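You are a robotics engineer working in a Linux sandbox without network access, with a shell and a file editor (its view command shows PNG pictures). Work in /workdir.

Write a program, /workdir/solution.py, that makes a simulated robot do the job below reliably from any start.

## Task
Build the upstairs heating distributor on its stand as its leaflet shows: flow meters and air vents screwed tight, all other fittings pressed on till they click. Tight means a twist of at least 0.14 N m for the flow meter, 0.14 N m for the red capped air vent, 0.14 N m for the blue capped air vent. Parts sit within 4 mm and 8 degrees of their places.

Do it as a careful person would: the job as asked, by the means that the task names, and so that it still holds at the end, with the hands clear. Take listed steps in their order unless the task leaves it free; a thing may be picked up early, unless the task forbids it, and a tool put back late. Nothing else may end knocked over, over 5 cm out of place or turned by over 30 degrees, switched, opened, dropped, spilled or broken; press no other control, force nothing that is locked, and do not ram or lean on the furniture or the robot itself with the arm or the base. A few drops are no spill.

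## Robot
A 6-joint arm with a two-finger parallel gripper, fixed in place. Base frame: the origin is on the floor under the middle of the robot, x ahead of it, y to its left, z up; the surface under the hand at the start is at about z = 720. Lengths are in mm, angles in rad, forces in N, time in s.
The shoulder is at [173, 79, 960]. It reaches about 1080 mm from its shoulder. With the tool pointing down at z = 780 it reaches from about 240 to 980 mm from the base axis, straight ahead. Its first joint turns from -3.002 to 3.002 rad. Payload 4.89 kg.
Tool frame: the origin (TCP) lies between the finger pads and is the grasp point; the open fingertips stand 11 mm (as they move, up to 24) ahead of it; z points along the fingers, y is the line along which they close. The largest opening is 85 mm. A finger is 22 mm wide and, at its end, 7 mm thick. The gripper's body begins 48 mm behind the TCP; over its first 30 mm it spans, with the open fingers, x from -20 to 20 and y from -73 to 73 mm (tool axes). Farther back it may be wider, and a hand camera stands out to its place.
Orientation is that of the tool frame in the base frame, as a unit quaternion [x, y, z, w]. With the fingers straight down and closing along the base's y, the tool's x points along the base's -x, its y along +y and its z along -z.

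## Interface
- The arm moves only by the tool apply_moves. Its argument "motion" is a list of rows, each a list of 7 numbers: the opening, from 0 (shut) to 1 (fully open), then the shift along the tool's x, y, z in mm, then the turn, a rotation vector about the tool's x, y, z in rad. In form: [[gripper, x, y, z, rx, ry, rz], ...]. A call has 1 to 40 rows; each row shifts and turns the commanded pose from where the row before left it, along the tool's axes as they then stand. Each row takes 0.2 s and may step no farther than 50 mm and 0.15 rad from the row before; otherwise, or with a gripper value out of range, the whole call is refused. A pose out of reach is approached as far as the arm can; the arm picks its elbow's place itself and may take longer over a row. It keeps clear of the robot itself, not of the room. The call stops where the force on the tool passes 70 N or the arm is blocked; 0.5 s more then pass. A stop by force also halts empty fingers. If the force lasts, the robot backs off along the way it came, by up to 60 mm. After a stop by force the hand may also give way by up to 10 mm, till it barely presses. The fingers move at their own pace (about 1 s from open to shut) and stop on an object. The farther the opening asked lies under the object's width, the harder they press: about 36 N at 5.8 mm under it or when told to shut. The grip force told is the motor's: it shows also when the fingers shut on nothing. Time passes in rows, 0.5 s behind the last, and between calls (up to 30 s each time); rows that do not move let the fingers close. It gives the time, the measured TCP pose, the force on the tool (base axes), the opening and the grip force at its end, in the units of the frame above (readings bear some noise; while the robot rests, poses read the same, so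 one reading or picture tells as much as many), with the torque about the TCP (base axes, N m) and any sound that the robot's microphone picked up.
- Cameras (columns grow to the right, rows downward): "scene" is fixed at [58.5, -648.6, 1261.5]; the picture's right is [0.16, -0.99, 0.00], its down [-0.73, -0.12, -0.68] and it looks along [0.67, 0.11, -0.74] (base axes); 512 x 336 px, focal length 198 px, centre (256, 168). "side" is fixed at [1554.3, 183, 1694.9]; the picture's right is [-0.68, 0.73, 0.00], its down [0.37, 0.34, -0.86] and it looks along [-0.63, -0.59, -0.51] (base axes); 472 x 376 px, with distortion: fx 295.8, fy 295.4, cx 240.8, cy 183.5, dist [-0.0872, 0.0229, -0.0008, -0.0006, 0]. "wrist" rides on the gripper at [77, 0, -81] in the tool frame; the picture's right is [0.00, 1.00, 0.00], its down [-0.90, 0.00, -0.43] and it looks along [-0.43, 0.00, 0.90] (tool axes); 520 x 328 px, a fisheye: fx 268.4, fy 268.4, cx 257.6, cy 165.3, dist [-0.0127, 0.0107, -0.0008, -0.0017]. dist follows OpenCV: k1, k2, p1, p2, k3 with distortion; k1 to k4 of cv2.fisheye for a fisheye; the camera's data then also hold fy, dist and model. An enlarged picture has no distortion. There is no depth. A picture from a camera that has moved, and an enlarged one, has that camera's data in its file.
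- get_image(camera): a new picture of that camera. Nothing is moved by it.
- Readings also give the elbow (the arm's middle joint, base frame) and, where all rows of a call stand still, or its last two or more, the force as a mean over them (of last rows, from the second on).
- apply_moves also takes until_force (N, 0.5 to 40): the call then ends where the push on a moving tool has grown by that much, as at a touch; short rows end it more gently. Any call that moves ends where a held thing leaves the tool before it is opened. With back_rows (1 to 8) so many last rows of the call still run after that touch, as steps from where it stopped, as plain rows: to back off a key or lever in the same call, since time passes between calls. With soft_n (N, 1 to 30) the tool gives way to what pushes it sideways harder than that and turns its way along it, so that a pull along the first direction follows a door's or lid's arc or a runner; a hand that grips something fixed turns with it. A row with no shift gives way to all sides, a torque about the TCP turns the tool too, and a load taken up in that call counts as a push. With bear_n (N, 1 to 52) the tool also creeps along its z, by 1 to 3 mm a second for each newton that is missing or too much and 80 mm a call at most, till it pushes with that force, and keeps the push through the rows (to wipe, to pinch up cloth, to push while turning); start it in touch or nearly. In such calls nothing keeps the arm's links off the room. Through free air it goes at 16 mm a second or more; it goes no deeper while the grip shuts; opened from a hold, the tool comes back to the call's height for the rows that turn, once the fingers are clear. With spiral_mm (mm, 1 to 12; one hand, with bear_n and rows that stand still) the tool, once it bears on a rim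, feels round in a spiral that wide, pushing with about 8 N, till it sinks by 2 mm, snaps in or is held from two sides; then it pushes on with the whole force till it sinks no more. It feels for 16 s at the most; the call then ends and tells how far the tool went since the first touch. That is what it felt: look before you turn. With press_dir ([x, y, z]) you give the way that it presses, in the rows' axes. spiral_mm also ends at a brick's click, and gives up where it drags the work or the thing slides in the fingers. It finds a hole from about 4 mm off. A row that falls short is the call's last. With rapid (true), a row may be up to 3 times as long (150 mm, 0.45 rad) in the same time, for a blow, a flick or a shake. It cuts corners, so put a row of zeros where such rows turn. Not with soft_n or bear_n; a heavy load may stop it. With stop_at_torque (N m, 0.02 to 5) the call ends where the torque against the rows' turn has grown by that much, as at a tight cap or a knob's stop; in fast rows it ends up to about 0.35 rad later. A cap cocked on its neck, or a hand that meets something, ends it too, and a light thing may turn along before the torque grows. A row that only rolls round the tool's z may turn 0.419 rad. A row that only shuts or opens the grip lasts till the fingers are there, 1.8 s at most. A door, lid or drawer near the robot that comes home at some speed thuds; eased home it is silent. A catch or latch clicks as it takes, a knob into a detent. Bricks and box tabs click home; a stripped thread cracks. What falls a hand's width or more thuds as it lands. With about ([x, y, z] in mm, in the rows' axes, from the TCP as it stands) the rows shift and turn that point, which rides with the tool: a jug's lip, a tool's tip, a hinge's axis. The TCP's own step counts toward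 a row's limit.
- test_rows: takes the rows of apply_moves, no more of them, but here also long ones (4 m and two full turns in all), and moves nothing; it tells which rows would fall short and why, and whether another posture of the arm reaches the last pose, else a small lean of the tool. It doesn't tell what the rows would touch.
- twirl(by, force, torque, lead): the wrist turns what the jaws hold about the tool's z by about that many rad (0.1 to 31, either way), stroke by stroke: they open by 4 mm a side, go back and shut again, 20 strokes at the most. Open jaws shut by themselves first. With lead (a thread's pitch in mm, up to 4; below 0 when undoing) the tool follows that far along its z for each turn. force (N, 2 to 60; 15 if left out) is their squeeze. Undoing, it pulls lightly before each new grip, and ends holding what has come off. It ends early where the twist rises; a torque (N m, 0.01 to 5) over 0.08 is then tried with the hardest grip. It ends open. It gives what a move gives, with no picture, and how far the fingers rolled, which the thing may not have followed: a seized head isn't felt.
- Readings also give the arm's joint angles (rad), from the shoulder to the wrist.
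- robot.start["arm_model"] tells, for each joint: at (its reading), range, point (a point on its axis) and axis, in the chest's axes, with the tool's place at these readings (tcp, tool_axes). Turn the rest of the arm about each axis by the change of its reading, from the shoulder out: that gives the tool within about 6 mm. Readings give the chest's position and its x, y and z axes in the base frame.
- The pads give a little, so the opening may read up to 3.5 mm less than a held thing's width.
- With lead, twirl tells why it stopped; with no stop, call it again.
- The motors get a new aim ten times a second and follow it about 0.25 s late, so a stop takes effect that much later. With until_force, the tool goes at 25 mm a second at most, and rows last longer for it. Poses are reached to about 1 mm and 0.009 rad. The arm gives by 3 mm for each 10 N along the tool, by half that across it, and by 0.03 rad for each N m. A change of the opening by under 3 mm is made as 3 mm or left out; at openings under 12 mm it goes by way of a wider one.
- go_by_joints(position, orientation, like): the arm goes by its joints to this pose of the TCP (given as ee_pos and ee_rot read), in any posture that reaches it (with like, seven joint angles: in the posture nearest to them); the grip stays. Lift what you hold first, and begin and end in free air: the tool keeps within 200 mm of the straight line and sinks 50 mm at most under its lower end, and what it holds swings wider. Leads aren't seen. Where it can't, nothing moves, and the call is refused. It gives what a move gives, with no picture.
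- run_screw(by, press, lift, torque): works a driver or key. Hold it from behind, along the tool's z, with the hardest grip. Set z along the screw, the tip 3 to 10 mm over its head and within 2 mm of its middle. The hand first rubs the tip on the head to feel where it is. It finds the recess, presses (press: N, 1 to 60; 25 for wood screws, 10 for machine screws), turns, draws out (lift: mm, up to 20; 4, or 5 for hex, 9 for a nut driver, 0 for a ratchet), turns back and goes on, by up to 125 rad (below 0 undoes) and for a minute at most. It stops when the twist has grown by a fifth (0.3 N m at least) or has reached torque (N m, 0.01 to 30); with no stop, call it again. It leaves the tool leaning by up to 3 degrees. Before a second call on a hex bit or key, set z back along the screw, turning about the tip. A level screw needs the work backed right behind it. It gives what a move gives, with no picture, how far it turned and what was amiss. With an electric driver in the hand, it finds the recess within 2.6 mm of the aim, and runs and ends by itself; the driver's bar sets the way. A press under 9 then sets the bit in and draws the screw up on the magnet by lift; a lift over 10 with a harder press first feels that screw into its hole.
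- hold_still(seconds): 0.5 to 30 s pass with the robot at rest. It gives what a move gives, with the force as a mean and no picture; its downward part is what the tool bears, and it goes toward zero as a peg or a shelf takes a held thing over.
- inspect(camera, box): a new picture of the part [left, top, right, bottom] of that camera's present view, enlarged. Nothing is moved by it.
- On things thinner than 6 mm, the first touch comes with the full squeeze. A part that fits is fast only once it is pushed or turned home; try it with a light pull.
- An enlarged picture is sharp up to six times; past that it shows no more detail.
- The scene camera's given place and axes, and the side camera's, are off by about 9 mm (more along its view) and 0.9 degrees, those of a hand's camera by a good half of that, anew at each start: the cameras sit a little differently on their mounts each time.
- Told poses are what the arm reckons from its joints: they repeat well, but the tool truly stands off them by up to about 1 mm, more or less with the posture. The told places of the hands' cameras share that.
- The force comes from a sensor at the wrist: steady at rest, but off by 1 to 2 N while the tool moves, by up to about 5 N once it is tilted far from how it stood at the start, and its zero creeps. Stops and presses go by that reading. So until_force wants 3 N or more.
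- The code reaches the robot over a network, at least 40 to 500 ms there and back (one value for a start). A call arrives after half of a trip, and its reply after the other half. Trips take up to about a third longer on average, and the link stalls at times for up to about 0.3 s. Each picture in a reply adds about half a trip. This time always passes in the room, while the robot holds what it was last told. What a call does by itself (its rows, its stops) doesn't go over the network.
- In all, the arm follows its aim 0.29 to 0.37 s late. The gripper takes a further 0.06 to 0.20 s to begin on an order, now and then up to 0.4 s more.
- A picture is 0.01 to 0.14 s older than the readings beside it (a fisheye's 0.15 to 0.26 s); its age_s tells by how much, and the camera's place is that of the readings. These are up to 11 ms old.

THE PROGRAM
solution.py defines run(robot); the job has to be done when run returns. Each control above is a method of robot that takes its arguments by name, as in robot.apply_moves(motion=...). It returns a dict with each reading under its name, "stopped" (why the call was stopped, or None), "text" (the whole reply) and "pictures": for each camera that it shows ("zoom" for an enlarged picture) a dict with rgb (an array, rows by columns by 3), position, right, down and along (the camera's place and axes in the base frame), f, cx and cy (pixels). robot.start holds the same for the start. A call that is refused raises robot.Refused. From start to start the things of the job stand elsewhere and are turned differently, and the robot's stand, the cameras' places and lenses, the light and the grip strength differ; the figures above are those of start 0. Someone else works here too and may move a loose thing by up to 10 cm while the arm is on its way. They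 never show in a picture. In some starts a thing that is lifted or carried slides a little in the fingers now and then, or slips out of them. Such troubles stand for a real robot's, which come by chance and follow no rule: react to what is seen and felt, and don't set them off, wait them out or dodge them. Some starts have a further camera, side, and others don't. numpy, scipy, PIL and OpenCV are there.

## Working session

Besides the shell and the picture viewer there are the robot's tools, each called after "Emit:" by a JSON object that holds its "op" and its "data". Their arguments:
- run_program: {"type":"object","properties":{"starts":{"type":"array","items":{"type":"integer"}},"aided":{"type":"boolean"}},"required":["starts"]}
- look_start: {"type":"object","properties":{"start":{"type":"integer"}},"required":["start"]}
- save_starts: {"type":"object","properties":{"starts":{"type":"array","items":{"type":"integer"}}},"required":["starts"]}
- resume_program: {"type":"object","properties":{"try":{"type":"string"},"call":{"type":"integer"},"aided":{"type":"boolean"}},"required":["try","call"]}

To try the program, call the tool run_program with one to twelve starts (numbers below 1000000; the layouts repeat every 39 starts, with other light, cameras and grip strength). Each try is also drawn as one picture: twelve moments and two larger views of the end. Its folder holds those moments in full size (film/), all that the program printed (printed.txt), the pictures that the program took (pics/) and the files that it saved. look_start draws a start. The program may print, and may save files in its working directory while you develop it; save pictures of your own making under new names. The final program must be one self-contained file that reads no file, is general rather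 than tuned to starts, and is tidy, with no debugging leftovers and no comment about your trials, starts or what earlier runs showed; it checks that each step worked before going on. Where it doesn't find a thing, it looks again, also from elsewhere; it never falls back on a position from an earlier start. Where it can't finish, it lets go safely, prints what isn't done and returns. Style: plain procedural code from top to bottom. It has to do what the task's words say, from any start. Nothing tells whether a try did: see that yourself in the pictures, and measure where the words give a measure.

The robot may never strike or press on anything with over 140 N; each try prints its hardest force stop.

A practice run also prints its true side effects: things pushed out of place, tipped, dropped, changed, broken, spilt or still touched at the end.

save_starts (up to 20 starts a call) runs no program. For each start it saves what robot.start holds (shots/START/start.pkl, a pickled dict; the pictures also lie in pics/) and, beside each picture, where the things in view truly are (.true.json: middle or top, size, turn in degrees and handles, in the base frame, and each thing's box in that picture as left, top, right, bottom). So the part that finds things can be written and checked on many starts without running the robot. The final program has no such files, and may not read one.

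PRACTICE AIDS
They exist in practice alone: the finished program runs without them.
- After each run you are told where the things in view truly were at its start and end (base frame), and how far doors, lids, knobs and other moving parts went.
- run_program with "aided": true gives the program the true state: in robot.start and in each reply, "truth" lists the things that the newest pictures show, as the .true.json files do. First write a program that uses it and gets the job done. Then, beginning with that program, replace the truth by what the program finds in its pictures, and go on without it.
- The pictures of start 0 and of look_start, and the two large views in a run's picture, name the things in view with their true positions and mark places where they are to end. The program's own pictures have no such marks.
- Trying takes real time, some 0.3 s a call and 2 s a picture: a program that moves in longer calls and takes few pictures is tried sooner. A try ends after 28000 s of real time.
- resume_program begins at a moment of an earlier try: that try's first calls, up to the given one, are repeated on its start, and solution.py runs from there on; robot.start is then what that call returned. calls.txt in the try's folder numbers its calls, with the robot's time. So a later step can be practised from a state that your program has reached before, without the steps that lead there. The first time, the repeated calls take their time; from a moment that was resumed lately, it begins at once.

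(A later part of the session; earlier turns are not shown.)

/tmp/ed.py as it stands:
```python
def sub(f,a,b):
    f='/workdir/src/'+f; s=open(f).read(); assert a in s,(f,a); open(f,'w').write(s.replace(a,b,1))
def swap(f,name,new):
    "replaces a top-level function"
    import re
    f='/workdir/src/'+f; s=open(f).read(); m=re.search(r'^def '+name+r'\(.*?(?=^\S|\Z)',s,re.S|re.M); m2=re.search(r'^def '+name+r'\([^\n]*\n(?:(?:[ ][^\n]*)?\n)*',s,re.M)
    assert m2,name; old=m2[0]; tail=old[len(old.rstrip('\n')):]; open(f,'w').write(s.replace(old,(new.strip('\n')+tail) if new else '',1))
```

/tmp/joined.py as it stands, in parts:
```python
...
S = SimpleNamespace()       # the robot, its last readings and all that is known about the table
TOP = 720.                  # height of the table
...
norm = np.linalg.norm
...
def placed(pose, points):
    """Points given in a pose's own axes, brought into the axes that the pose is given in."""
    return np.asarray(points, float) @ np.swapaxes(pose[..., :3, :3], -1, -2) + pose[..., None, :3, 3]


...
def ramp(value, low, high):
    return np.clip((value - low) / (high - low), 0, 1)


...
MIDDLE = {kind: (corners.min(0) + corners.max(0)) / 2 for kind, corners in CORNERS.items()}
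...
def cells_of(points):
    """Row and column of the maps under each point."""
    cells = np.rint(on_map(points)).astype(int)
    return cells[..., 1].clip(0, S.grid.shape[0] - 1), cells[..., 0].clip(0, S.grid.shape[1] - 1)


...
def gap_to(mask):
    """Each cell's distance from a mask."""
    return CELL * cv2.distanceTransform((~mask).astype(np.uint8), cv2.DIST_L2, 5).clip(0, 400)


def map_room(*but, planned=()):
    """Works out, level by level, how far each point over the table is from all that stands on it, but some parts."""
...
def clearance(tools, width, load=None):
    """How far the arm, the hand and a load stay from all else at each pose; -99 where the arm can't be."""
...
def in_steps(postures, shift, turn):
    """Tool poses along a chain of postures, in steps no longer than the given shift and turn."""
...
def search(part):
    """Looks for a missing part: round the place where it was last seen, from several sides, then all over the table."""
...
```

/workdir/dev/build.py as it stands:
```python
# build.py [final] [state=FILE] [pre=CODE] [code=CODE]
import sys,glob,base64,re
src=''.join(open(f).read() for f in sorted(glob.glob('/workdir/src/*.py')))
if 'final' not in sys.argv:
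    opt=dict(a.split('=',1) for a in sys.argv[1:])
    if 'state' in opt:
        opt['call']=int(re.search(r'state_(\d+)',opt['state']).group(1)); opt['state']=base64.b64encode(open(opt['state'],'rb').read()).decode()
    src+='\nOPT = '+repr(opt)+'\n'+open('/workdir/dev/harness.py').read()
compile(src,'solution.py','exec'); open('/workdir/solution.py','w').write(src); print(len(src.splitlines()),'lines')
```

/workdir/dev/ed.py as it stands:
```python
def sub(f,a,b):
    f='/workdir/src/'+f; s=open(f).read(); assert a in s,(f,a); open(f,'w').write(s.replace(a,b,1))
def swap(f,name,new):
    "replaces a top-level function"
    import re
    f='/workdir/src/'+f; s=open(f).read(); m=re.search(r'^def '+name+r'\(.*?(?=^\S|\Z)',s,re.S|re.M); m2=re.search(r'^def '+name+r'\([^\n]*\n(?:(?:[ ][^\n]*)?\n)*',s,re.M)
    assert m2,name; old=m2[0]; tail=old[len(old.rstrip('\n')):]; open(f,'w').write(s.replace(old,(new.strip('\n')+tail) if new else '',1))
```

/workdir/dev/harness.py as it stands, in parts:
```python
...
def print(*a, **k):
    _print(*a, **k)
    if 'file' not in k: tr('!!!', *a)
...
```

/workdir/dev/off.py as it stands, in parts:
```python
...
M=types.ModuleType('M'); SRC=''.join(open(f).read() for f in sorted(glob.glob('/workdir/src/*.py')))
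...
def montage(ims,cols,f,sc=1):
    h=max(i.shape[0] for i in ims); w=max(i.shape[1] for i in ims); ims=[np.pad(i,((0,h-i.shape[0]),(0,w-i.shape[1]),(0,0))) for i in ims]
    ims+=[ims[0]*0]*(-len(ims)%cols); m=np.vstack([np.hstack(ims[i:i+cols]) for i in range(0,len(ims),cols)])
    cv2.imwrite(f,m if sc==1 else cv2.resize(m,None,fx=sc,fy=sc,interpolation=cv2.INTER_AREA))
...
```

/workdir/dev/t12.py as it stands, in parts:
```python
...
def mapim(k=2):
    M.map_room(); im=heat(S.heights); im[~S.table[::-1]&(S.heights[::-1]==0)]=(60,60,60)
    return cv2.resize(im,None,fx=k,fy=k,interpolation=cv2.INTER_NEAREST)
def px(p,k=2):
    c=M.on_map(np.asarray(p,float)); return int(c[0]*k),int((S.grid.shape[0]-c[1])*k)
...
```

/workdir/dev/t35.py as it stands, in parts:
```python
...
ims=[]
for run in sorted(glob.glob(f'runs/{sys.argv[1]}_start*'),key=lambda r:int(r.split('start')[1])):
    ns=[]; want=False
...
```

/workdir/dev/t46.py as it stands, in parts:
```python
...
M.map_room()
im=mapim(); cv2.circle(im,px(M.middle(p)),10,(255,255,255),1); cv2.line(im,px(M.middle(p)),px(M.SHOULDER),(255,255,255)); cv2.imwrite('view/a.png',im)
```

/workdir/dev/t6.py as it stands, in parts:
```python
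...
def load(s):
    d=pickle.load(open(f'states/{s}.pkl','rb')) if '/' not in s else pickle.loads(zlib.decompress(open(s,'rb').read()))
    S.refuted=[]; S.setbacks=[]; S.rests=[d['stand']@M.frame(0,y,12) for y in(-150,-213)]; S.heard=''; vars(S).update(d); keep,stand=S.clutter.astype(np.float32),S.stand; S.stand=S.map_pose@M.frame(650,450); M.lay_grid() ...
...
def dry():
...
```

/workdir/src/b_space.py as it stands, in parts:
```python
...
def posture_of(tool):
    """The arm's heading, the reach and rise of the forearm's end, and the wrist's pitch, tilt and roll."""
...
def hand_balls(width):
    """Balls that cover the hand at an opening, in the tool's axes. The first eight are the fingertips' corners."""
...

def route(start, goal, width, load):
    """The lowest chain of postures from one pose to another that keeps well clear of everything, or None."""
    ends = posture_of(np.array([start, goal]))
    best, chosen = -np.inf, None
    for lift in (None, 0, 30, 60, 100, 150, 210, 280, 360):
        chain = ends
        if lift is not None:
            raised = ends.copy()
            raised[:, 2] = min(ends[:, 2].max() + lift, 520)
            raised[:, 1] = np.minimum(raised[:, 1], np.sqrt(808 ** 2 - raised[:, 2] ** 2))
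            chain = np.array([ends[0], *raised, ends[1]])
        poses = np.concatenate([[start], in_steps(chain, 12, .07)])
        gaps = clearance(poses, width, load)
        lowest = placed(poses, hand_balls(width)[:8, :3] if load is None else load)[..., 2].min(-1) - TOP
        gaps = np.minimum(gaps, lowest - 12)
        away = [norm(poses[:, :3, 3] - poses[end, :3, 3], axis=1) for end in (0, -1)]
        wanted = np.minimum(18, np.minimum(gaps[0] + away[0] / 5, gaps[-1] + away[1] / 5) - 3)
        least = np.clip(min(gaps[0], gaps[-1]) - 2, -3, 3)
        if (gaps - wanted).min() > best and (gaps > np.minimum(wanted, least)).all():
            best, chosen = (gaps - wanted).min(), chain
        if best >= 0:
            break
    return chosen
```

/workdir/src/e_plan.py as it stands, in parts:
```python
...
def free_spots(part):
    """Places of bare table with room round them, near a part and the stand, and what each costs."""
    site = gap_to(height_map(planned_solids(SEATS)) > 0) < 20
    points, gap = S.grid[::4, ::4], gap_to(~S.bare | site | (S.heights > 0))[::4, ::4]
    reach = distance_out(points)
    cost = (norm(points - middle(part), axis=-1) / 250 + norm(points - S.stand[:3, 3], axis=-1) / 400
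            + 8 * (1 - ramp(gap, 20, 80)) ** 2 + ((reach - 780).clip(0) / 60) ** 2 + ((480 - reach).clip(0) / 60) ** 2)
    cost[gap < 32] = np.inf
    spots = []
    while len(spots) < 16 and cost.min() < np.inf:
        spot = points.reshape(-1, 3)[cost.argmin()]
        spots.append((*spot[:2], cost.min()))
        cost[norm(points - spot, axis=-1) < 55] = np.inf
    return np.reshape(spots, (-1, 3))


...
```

```bash
cd /workdir && cat dev/t6.py; python dev/t44.py '04[0-9]' 2>&1 | head -3; python dev/t44.py '03[0-9]' 2>&1 | cut -c1-400
```

```text
# offline planning test on saved survey states: t6.py N...
import sys; sys.path.insert(0,'dev')
from off import *
import zlib
cv2.setNumThreads(1)
def load(s):
    d=pickle.load(open(f'states/{s}.pkl','rb')) if '/' not in s else pickle.loads(zlib.decompress(open(s,'rb').read()))
    S.refuted=[]; S.setbacks=[]; S.rests=[d['stand']@M.frame(0,y,12) for y in(-150,-213)]; S.heard=''; vars(S).update(d); keep,stand=S.clutter.astype(np.float32),S.stand; S.stand=S.map_pose@M.frame(650,450); M.lay_grid(); S.clutter,S.stand=keep,stand; S.held=None; M.map_leaflets(); M.map_other_work(); [vars(p).setdefault('misses',0) for p in S.parts]
def sp(c): return M.placed(np.linalg.inv(S.stand),[c])[0,:2].round()
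class Fake:
    t=0
    def apply_moves(s,motion,**kw):
        T=S.aim.copy()
        for r in motion:
            assert np.linalg.norm(r[1:4])<50 and np.linalg.norm(r[4:])<.15,r
            D=np.eye(4); D[:3,3]=r[1:4]; D[:3,:3]=Rot.from_rotvec(r[4:]).as_matrix(); T=T@D
        s.t+=.2*len(motion)+.7
        return dict(ee_pos=T[:3,3],ee_rot=Rot.from_matrix(T[:3,:3]).as_quat(),width=S.opening+(8 if S.held else 0),stopped=None,text='')
def do(m):
    p,g=m.part,m.grasp; txt=f" {p.kind[:5]}{'>' if not m.final else '='}{m.cost:.0f}"+('' if m.final or m.goal[2,2]>.9 else 'L')
    try:
        M.look_at(M.middle(p),300 if 'bar' in p.kind else 200,100,p.pose@g.pose); S.opening=g.width+g.spare
        M.travel(M.backed_off(p.pose@g.pose,M.STANDOFF)); S.held,S.hold=p,np.linalg.inv(g.held); S.width=g.width; S.opening=g.width-8
        M.travel(M.backed_off(m.goal@g.held,45 if 'bar' in p.kind else 30))
    except RuntimeError as e: txt+=' !!'+str(e)
    if m.final and M.family(p.kind) in M.SCREWED:
        M.map_room(p); c=M.clearance(m.goal@g.pose@M.frame(yaw=M.ALL_ROUND),g.width+14); c=c[c>-90].min()
        if c<-1.5: txt+=f'(twirl {c:.0f})'
    if 'bar' in p.kind:
        q=M.placed(np.linalg.inv(p.pose),S.grid); S.clutter[(abs(q[...,1])<32)&(q[...,0]>-260)&(q[...,0]<195)&(abs(abs(q[...,0])-102)>14)&(S.clutter<70)]=0
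    S.held=None; p.pose=m.goal; p.fitted=m.final; S.aim=S.tool=M.backed_off(m.goal@g.held,M.STANDOFF)
    return txt
def dry():
    S.robot=Fake(); S.opening=85; M.picture=lambda half: None; M.bare_table=lambda v,g: np.zeros(g.shape[:2],bool); out=''; n=0; t=time.time()
    for step in M.STEPS:
        for p in M.loose_parts():
            if M.hemmed_in(p):
                m=M.plan(p); out+=' RESCUE'+(do(m) if m else f' {p.kind} {sp(M.middle(p))} NO PLAN'); n+=1
        for seat in step:
            kind=seat[0]; txt=''; worst=0
            for k in range(5):
                loose=[p for p in M.loose_parts() if p.kind==kind]; moves=[M.plan(p,M.seat_pose(seat)) for p in loose]
                if not any(moves):
                    p=[p for p in S.parts if p.kind==kind and not p.fitted][0]; worst=99
                    txt+=f' {kind} NO PLAN '+str(None if p.pose is None else (sp(M.middle(p)),np.linalg.norm((M.middle(p)-M.SHOULDER)[:2]).round())); p.pose=M.seat_pose(seat); p.fitted=True; break
                m=min(filter(None,moves),key=lambda m:m.cost); txt+=do(m); n+=1; worst=max(worst,m.cost-(0 if m.final else 10 if m.goal[2,2]>.9 else 28))
                if m.final: break
            if worst>18 or k>2 or '!' in txt or '(' in txt or '-v' in sys.argv: out+=' |'+txt
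    print(n,'moves; travel %.0f cpu %.0f'%(S.robot.t,time.time()-t),out,flush=True)
if __name__=='__main__':
    for s in sys.argv[1:]:
        if s[0]!='-': load(s); print(s,end=': '); dry()
actuator 9 dist [25, 27, 54, 55, 83, 87, 101, 139] lost ['040_start427']
    z Counter({20: 6, 26: 2})
    row [(5, 100), (1, 91), ('b', 91), ('b', 88), ('b', 100), ('b', 88), ('b', 86), (6, 282), (7, 105)]
actuator 12 dist [3, 5, 9, 30, 39, 40, 41, 47, 66, 139, 145, 198] lost []
    z Counter({20: 10, 26: 2})
    row [('b', 87), (19, 100), (9, 91), (6, 282), (4, 278), ('b', 100), (1, 91), (11, 71), ('b', 90), (13, 126), ('b', 91), (4, 200)]
bar 55 dist [1, 1, 1, 3, 4, 8, 15, 16, 16, 17, 17, 17, 18, 18, 21, 23, 24, 24, 24, 27, 27, 27, 27, 35, 39, 39, 40, 40, 43, 46, 58, 62, 70, 74, 78, 85, 97, 98, 100, 104, 121, 128, 129, 129, 132, 134, 142, 143, 146, 147, 147, 154, 186] lost ['031_start83', '034_start83']
    z Counter({34: 8, 26: 6, 24: 6, 25: 4, 35: 4, 36: 3, 29: 3, 27: 3, 39: 2, 32: 2, 19: 1, 99: 1, 54: 1, 21: 1, 97: 1, 50: 1, 51: 1, 61: 1, 28: 1, 33: 1, 37: 1, 16: 1})
    row [(6, 107), ('b', 100), ('b', 74), ('b', 69), ('b', 81), ('b', 76), ('b', 79), ('b', 75), ('b', 84), ('b', 57), ('b', 80), (4, 138), (None, 135), (None, 134), (None, 136), (None, 164), (None, 132), (None, 167), (None, 164), (None, 104), (None, 135), (None, 110), ('b', 114), ('b', 100), (None, 133), (None, 165), (None, 133), (None, 167), (None, 135), (None, 171), (None, 132), ('b', 100), (No
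clip 1 dist [93] lost []
    z Counter({12: 1})
    row [(6, 70)]
handle 2 dist [2, 52] lost []
    z Counter({12: 1, 10: 1})
    row [('b', 89), (4, 184)]
meter 11 dist [9, 12, 20, 29, 32, 33, 46, 56, 83, 109, 121] lost []
    z Counter({13: 6, 29: 5})
    row [('l', 35), (4, 171), ('l', 50), (8, 200), (18, 60), ('b', 104), (30, 230), ('b', 103), (4, 180), (4, 200), (26, 198)]
vent 6 dist [9, 9, 15, 15, 16, 53] lost []
    z Counter({15: 4, 25: 2})
    row [('l', 64), ('b', 89), ('b', 88), (6, 122), ('b', 91), (22, 67)]
```

```bash
cd /workdir && cat > dev/t48.py <<'E'
# collect the carried routes of dry runs, with their maps
import sys; sys.path.insert(0,'dev')
from t6 import *
import t6
cases=[]; plain=M.route
def route(start,goal,width,ld):
    c=plain(start,goal,width,ld)
    if ld is not None and 'bar' not in S.held.kind: cases.append((name,S.held.kind,start,goal,width,ld,S.heights.astype(np.float16),S.map_pose,S.stand))
    return c
M.route=route
for name in sys.argv[2:]:
    load(name); print(name,end=': '); dry()
open(sys.argv[1],'wb').write(zlib.compress(pickle.dumps(cases),1))
E
ls states | tr '\n' ' '; (timeout 560 python dev/t48.py /tmp/c1.bin 0 1 2 4 7 10 > /tmp/o1 2>&1 & timeout 560 python dev/t48.py /tmp/c2.bin 14 20 25 31 33 37 > /tmp/o2 2>&1; wait); cut -c1-200 /tmp/o1 /tmp/o2
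```

```text
0.pkl 1.pkl 10.pkl 11.pkl 12.pkl 13.pkl 14.pkl 15.pkl 16.pkl 17.pkl 18.pkl 19.pkl 2.pkl 20.pkl 21.pkl 22.pkl 23.pkl 24.pkl 25.pkl 26.pkl 27.pkl 28.pkl 29.pkl 3.pkl 30.pkl 31.pkl 32.pkl 33.pkl 34.pkl 35.pkl 36.pkl 37.pkl 38.pkl 4.pkl 5.pkl 6.pkl 8.pkl 9.pkl D0.pkl D1.pkl D10.pkl D11.pkl D12.pkl D13.pkl D14.pkl D15.pkl D16.pkl D17.pkl D18.pkl D19.pkl D2.pkl D20.pkl D21.pkl D22.pkl D23.pkl D24.pkl D25.pkl D26.pkl D27.pkl D28.pkl D29.pkl D3.pkl D30.pkl D31.pkl D32.pkl D33.pkl D34.pkl D35.pkl D36.pkl D37.pkl D38.pkl D4.pkl D5.pkl D6.pkl D8.pkl D9.pkl bars.pkl 0: 38 moves; travel 378 cpu 50  RESCUE meter>34L RESCUE actua>22
1: 40 moves; travel 405 cpu 55  RESCUE clip>15
2: 42 moves; travel 434 cpu 59  RESCUE clip>14 RESCUE blue >13
4: 36 moves; travel 368 cpu 49  RESCUE actua>34L RESCUE red h>17
Traceback (most recent call last):
  File "/workdir/dev/t48.py", line 12, in <module>
    load(name); print(name,end=': '); dry()
    ~~~~^^^^^^
  File "/workdir/dev/t6.py", line 7, in load
    d=pickle.load(open(f'states/{s}.pkl','rb')) if '/' not in s else pickle.loads(zlib.decompress(open(s,'rb').read()))
                  ~~~~^^^^^^^^^^^^^^^^^^^^^^^^
FileNotFoundError: [Errno 2] No such file or directory: 'states/7.pkl'
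14: 38 moves; travel 375 cpu 52  RESCUE clip>17
20: 38 moves; travel 386 cpu 52  RESCUE clip>14 RESCUE blue >70L | red vent NO PLAN (array([ 312., -187.]), np.float64(1000.0)) | meter NO PLAN (array([ 233., -270.]), np.float64(1042.0))
25: 39 moves; travel 373 cpu 58  RESCUE actua>35L
31: 38 moves; travel 390 cpu 51  RESCUE meter [ 124. -102.] NO PLAN RESCUE red h>33L RESCUE meter>41L | clip=35
33: 36 moves; travel 391 cpu 53 
37: 35 moves; travel 348 cpu 49  RESCUE clip>12 RESCUE meter>36L | meter NO PLAN (array([ 199., -283.]), np.float64(1015.0)) | actuator NO PLAN (array([ 358., -239.]), np.float64(1050.0))
```

```bash
cd /workdir && timeout 400 python dev/t48.py /tmp/c1.bin 0 1 2 4 10 > /tmp/o1 2>&1; cat > dev/t49.py <<'E'
# heights at which loads are carried
import sys; sys.path.insert(0,'dev')
from t6 import *
load('0'); res=[]; t=0
for f in sys.argv[1:]:
  for name,kind,start,goal,width,ld,H,mp,stand in pickle.loads(zlib.decompress(open(f,'rb').read())):
    S.map_pose,S.stand,S.parts=mp,stand,[]; S.clutter=H.astype(np.float32); S.leaflets=S.clutter*0; M.map_room()
    t0=time.time(); c=M.route(start,goal,width,ld); t+=time.time()-t0
    if c is None: print('none',name,kind); continue
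    poses=M.in_steps(c,24,.14); h=M.placed(poses,ld)[...,2].min(-1)-720
    gaps=M.clearance(poses,width,ld)
    res.append((name,kind,len(h),h.mean(),h.max(),h[0],h[-1],h[:10].mean(),np.median(gaps),gaps[2:-2].min() if len(h)>4 else 99))
a=np.array([r[2:] for r in res]); print(len(a),'mean rows,hmean,hmax,h0,h1,hfirst10,gap,mingap',a.mean(0),'cpu',t/len(a))
print('hmean q',np.quantile(a[:,1],[.1,.25,.5,.75,.9,1])); print('hmax q',np.quantile(a[:,2],[.1,.25,.5,.75,.9,1]))
for k in ('clip','vent','meter','actuator','handle','dial'): print(k,a[[k in r[1] for r in res]].mean(0))
E
python dev/t49.py /tmp/c1.bin /tmp/c2.bin
```

```text
395 mean rows,hmean,hmax,h0,h1,hfirst10,gap,mingap [ 21.22 106.16 136.85  74.94  67.12 102.39  52.45  35.72] cpu 0.008443102655531484
hmean q [ 43.13  67.8  101.75 132.89 171.3  208.99]
hmax q [ 57.04  97.23 136.   169.86 213.14 278.47]
clip [ 19.92 110.95 119.97  78.34  82.67 109.94  42.14  32.35]
vent [ 20.75  85.98 114.84  72.79  61.27  84.74  47.99  32.75]
meter [ 21.18 101.33 129.76  73.22  66.96  97.66  52.63  34.95]
actuator [ 23.86 123.47 172.85  75.32  56.74 115.07  60.59  39.83]
handle [ 16.98  87.12 117.7   74.5   61.9   86.92  50.52  36.29]
dial [ 23.62 132.34 145.09  79.57 103.1  127.99  53.56  34.27]
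```

```bash
cd /workdir && cp -r src /tmp/src_044 && python - <<'E'
import sys; sys.path.insert(0,'dev')
from ed import *
swap('b_space.py','route','''def route(start, goal, width, load):
    """The lowest chain of postures from one pose to another that keeps well clear of everything, or None.

    The empty hand rises first and sinks last; a load is raised only over as much of the way as it has to be.
    """
    ends = posture_of(np.array([start, goal]))
    best, chosen = -np.inf, None
    stretches = [(0, 1)] if load is None else [(.5,), (.25, .75), (0, 1)]
    for lift, shares in [(0, ()), *product((0, 30, 60, 100, 150, 210, 280, 360), stretches)]:
        raised = ends[0] + np.outer(shares, ends[1] - ends[0])
        raised[:, 2] = min(ends[:, 2].max() + lift, 520)
        raised[:, 1] = np.minimum(raised[:, 1], np.sqrt(808 ** 2 - raised[:, 2] ** 2))
        chain = np.array([ends[0], *raised, ends[1]])
        poses = np.concatenate([[start], in_steps(chain, 12, .07)])
        gaps = clearance(poses, width, load)
        lowest = placed(poses, hand_balls(width)[:8, :3] if load is None else load)[..., 2].min(-1) - TOP
        gaps = np.minimum(gaps, lowest - 12)
        away = [norm(poses[:, :3, 3] - poses[end, :3, 3], axis=1) for end in (0, -1)]
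        wanted = np.minimum(18, np.minimum(gaps[0] + away[0] / 5, gaps[-1] + away[1] / 5) - 3)
        least = np.clip(min(gaps[0], gaps[-1]) - 2, -3, 3)
        if (gaps - wanted).min() > best and (gaps > np.minimum(wanted, least)).all():
            best, chosen = (gaps - wanted).min(), chain
        if best >= 0:
            break
    return chosen
''')
E
python dev/t49.py /tmp/c1.bin /tmp/c2.bin; tail -c 300 src/b_space.py | cat -A | tail -4
```

```text
395 mean rows,hmean,hmax,h0,h1,hfirst10,gap,mingap [ 16.77  89.52 112.2   67.11  67.12  89.25  46.1   34.14] cpu 0.014997692349590832
hmean q [ 42.59  49.48  86.8  126.24 139.5  174.3 ]
hmax q [ 56.25  66.47 107.1  153.5  186.   278.47]
clip [ 19.31 109.57 119.35  77.5   82.67 108.68  40.9   30.63]
vent [16.98 74.43 91.81 63.55 61.27 74.47 45.51 34.12]
meter [ 17.06  87.86 112.39  65.42  66.96  86.51  46.22  32.22]
actuator [ 16.75  90.85 122.49  66.29  56.74  92.28  49.12  38.97]
handle [12.64 73.64 92.6  63.9  61.9  75.66 46.21 39.46]
dial [ 19.12 117.72 142.06  71.03 103.1  110.46  45.05  17.88]
            best, chosen = (gaps - wanted).min(), chain$
        if best >= 0:$
            break$
    return chosen$
```

```bash
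cd /workdir && cat > dev/ends.py <<'E'
# the large wrist view at the end of each try of a run: ends.py 044
import sys,glob,cv2,numpy as np
ims=[]
for f in sorted(glob.glob(f'runs/{sys.argv[1]}_start*')):
    im=cv2.imread(f+'/film.png')[600:,640:].copy(); cv2.putText(im,f.split('start')[1],(500,390),0,1,(255,255,0),2); ims.append(im)
ims+=[ims[0]*0]*(-len(ims)%3); cv2.imwrite('view/a.png',np.vstack([np.hstack(ims[i:i+3]) for i in range(0,len(ims),3)]))
E
python dev/ends.py 044
```

```text
(no output)
```

View /workdir/view/a.png

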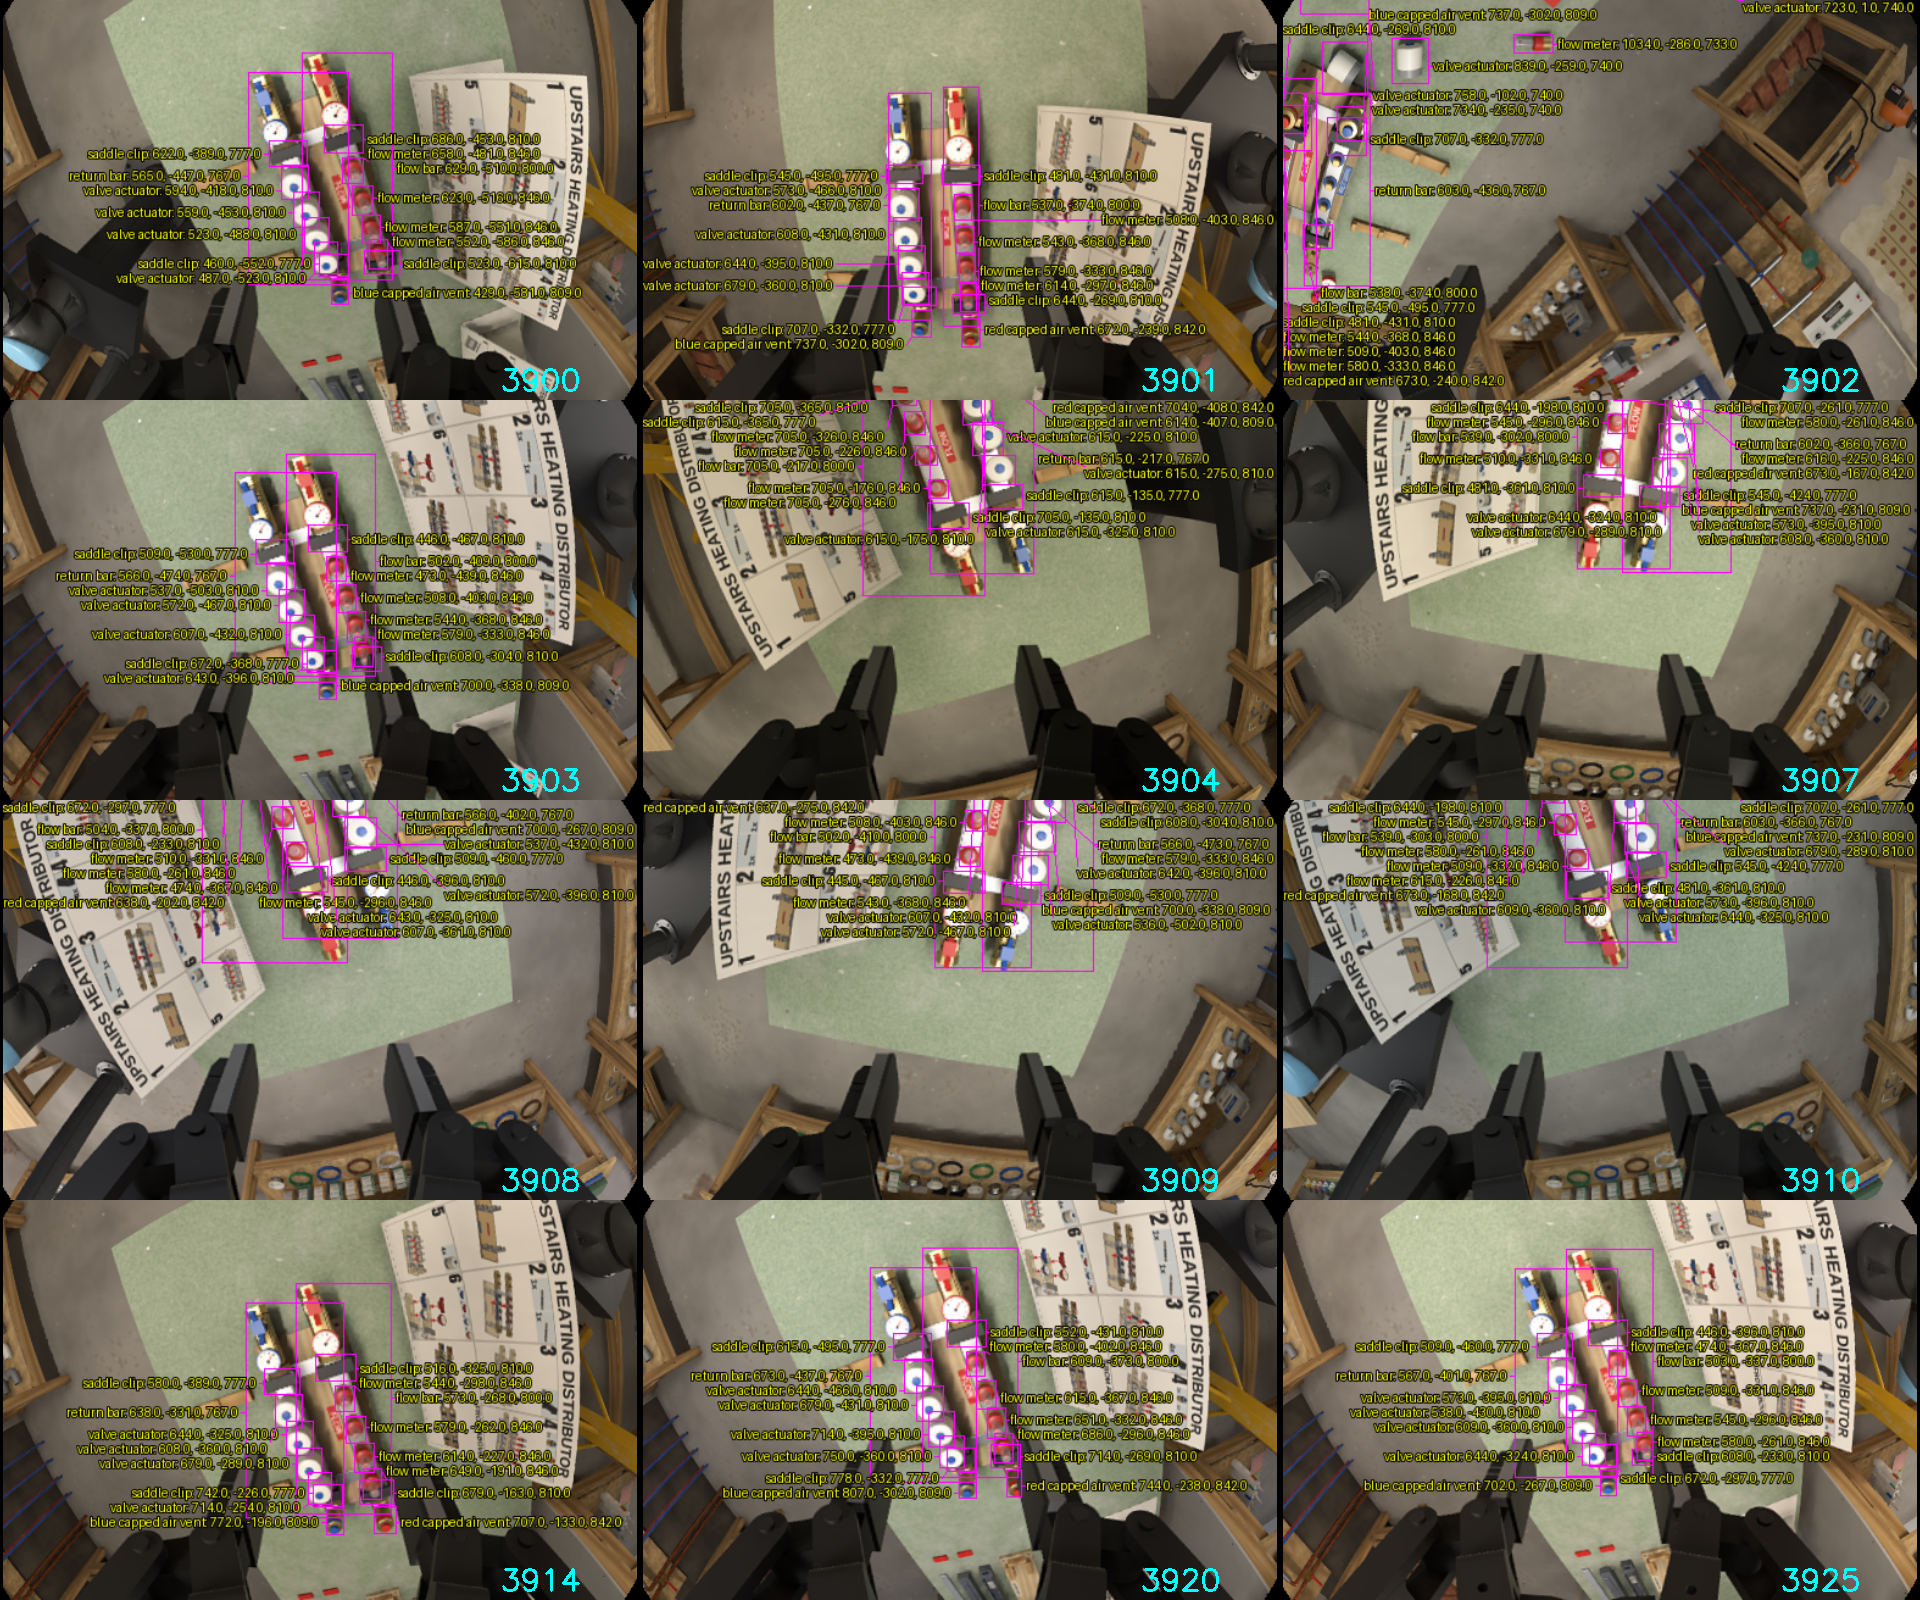

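```bash
cd /workdir && python - <<'E'
import glob,cv2,numpy as np,re
fs=sorted(glob.glob('runs/044_start3901/pics/*_zoom.png'),key=lambda f:int(re.search(r'(\d+)_zoom',f)[1]))[-72:-16]
ims=[]
for f in fs:
    im=cv2.resize(cv2.imread(f),(240,240),interpolation=cv2.INTER_AREA); cv2.putText(im,re.search(r'(\d+)_zoom',f)[1],(3,18),0,.6,(255,255,0),2); ims.append(im)
cv2.imwrite('view/a.png',np.vstack([np.hstack(ims[i:i+8]) for i in range(0,56,8)]))
E
```

```text
(no output)
```

View /workdir/view/a.png

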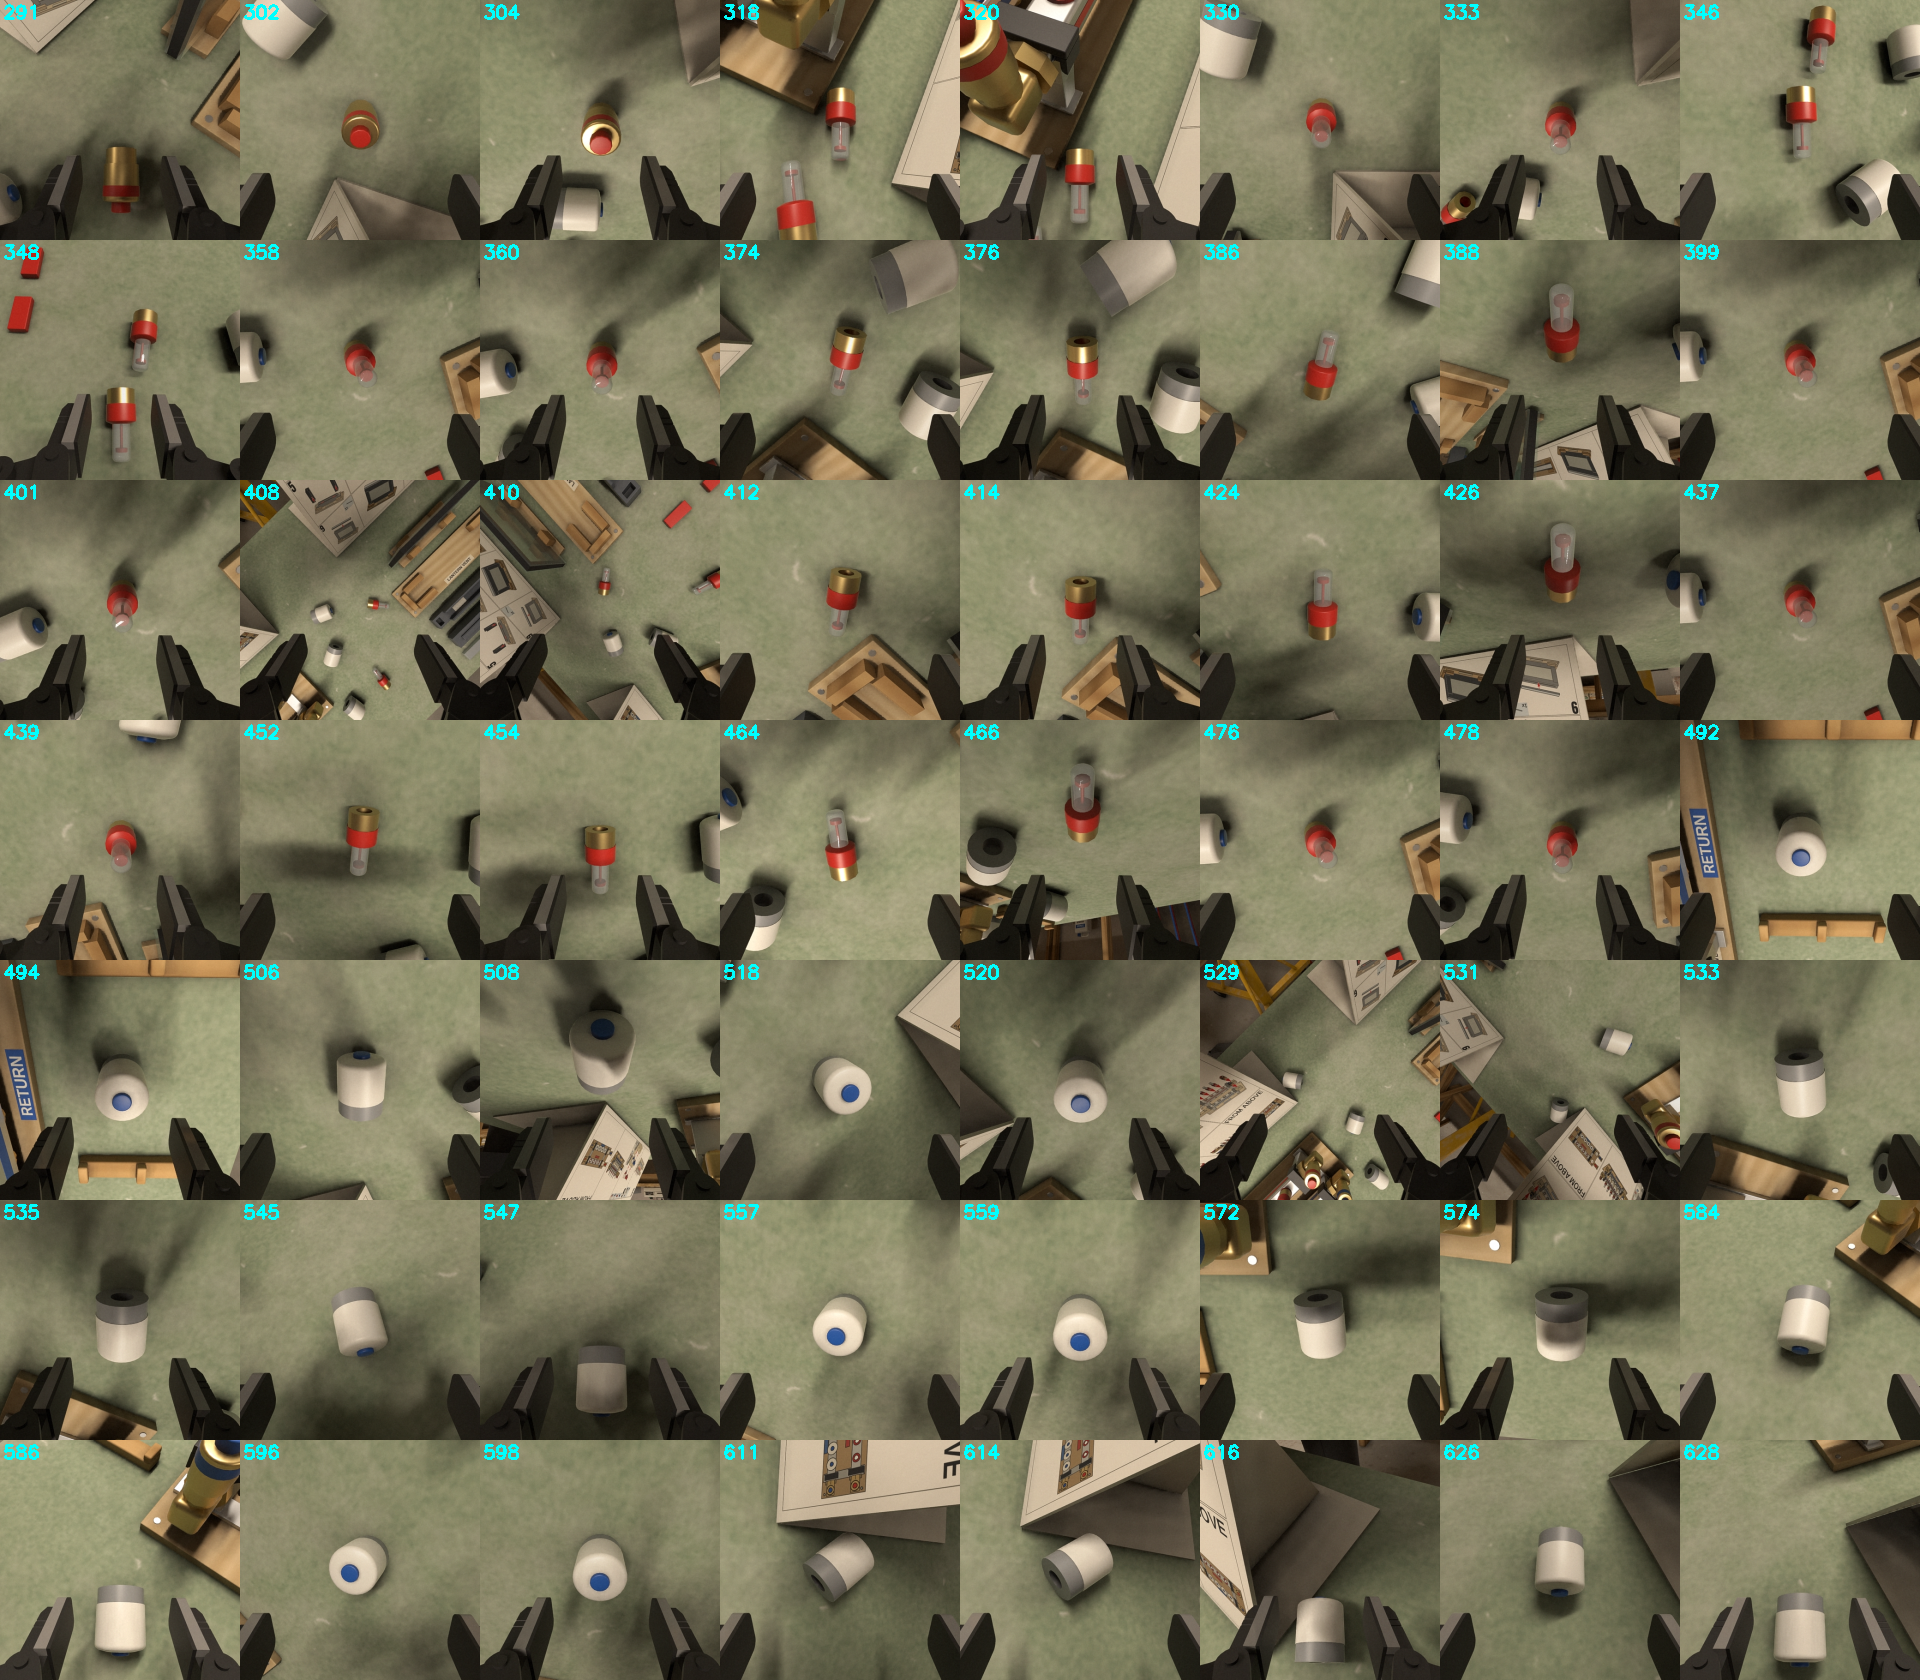

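```bash
cd /workdir && cat > dev/t50.py <<'E'
# where parts are put down, and how far that is from edges and tall things
import sys; sys.path.insert(0,'dev')
from t12 import *
import t6
spots=[]; plain=t6.do; ims=[]
def do(m):
    if not m.final:
        c=M.placed(m.goal,[M.MIDDLE[m.part.kind]])[0]; spots.append(M.gap_to(~S.table|(S.clutter>70))[M.cells_of(c)]); cv2.circle(ims[-1],px(c,1),3,(255,255,255),-1)
    return plain(m)
t6.do=do
for name in sys.argv[2:]:
    load(name); ims.append(mapim(1)); print(name,end=': '); t6.dry()
print(len(spots),np.quantile(spots,[0,.1,.25,.5,.75,.9]))
montage([i[:330,40:540] for i in ims],3,sys.argv[1])
E
(timeout 560 python dev/t50.py view/a.png 0 1 2 4 10 14 > /tmp/o1 2>&1 &
python - <<'E'
import sys,time; sys.path.insert(0,'dev'); time.sleep(8)
from ed import *
sub('e_plan.py','''    cost[gap < 32] = np.inf
''','''    cost += 5 * (1 - ramp(gap_to(~S.table | (S.clutter > 70))[::4, ::4], 50, 190))
    cost[gap < 32] = np.inf
''')
sub('e_plan.py','''"""Places of bare table with room round them, near a part and the stand, and what each costs."""''','''"""Bare places near a part and the stand, away from the table's edges and tall things, and what each costs."""''')
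E
timeout 540 python dev/t50.py view/b.png 0 1 2 4 10 14 > /tmp/o2 2>&1; wait); cut -c1-200 /tmp/o1 /tmp/o2; python -c "
import cv2,numpy as np; cv2.imwrite('view/a.png',np.vstack([cv2.imread('view/a.png'),cv2.imread('view/b.png')]))"
```

```text
0: 38 moves; travel 345 cpu 54  RESCUE meter>34L RESCUE actua>22
1: 40 moves; travel 372 cpu 57  RESCUE clip>15
2: 42 moves; travel 405 cpu 59  RESCUE clip>14 RESCUE blue >13
4: 36 moves; travel 333 cpu 49  RESCUE actua>34L RESCUE red h>17
10: 38 moves; travel 338 cpu 53 
14: 38 moves; travel 341 cpu 51  RESCUE clip>17
112 [ 67.5   82.44 116.44 145.   193.   237.5 ]
0: 40 moves; travel 357 cpu 61  RESCUE meter>34L RESCUE actua>22
1: 40 moves; travel 393 cpu 55  RESCUE clip>16
2: 42 moves; travel 430 cpu 58  RESCUE clip>15 RESCUE blue >14
4: 36 moves; travel 328 cpu 49  RESCUE actua>35L RESCUE red h>18
10: 38 moves; travel 357 cpu 53 
14: 38 moves; travel 353 cpu 51  RESCUE clip>18
114 [124.88 148.86 167.5  195.   217.5  237.5 ]
```

View /workdir/view/a.png

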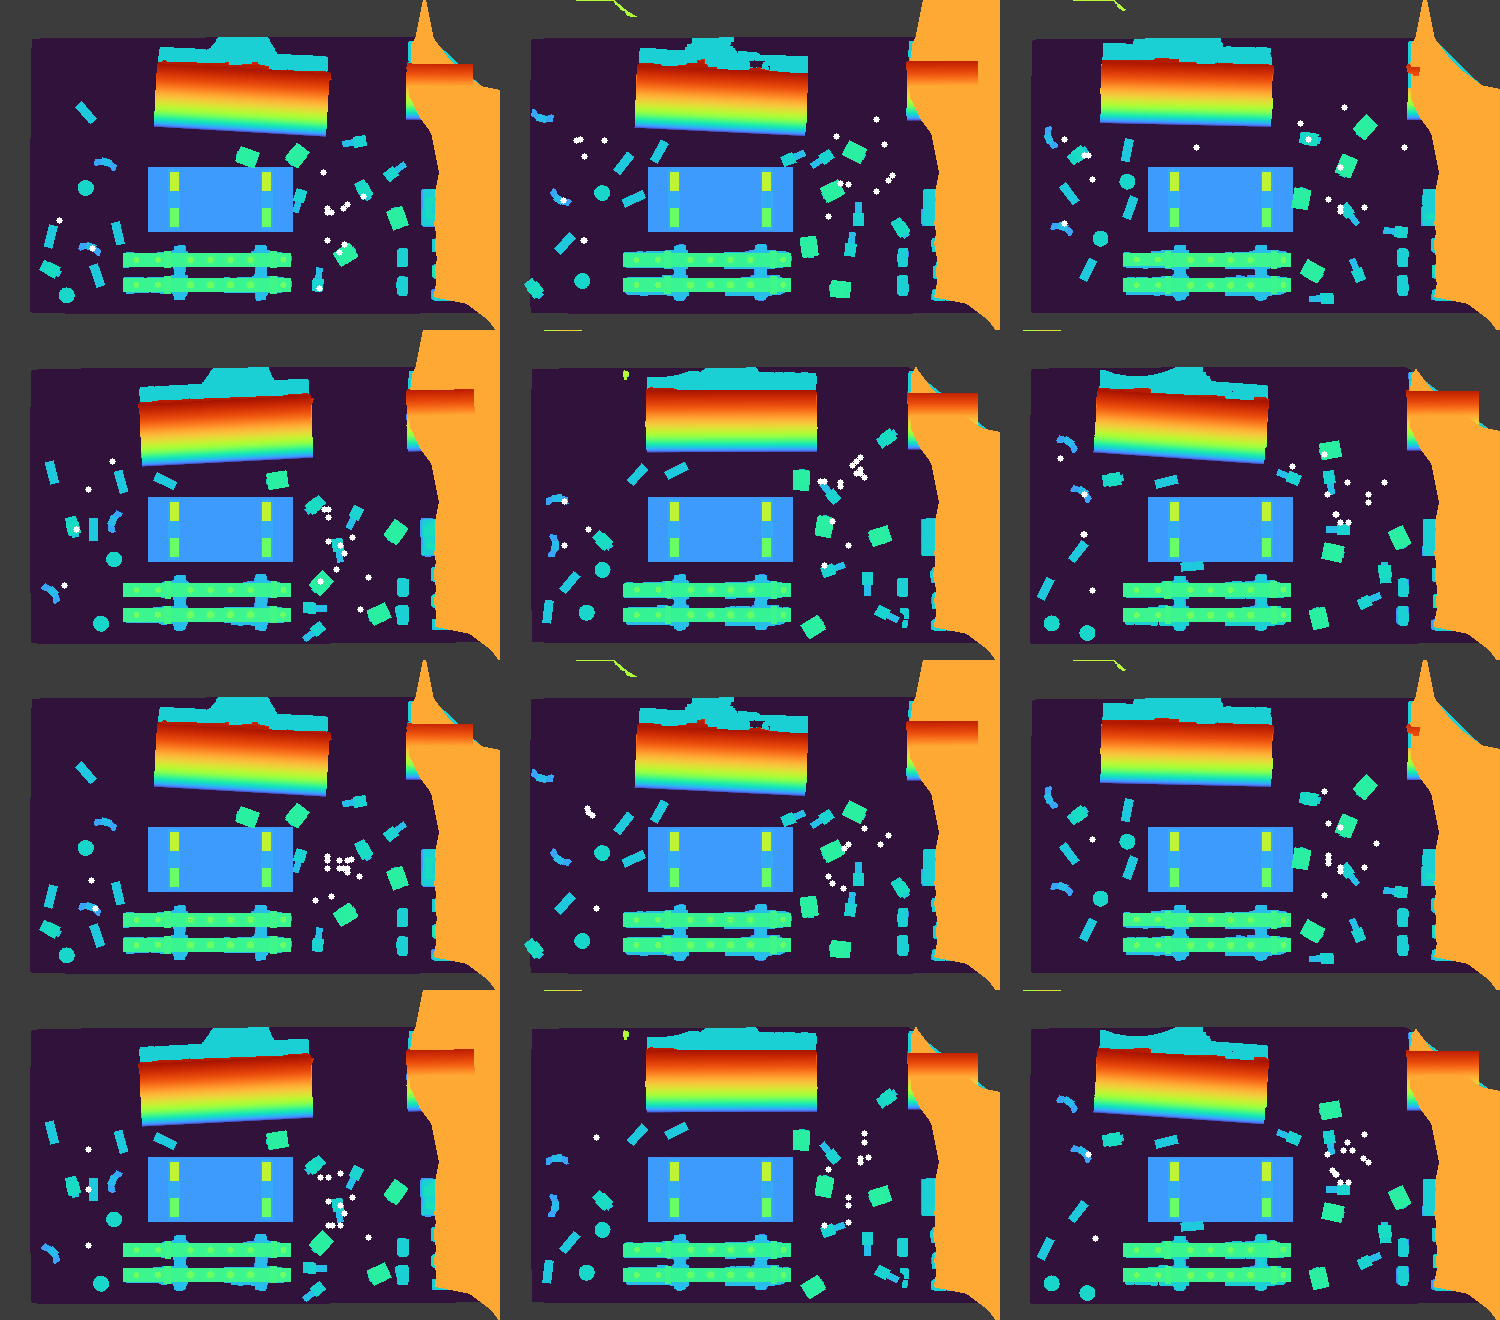

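```bash
cd /workdir && awk 'length>120{print FILENAME": "FNR}' src/*.py; python dev/build.py
```

```text
2003 lines
```

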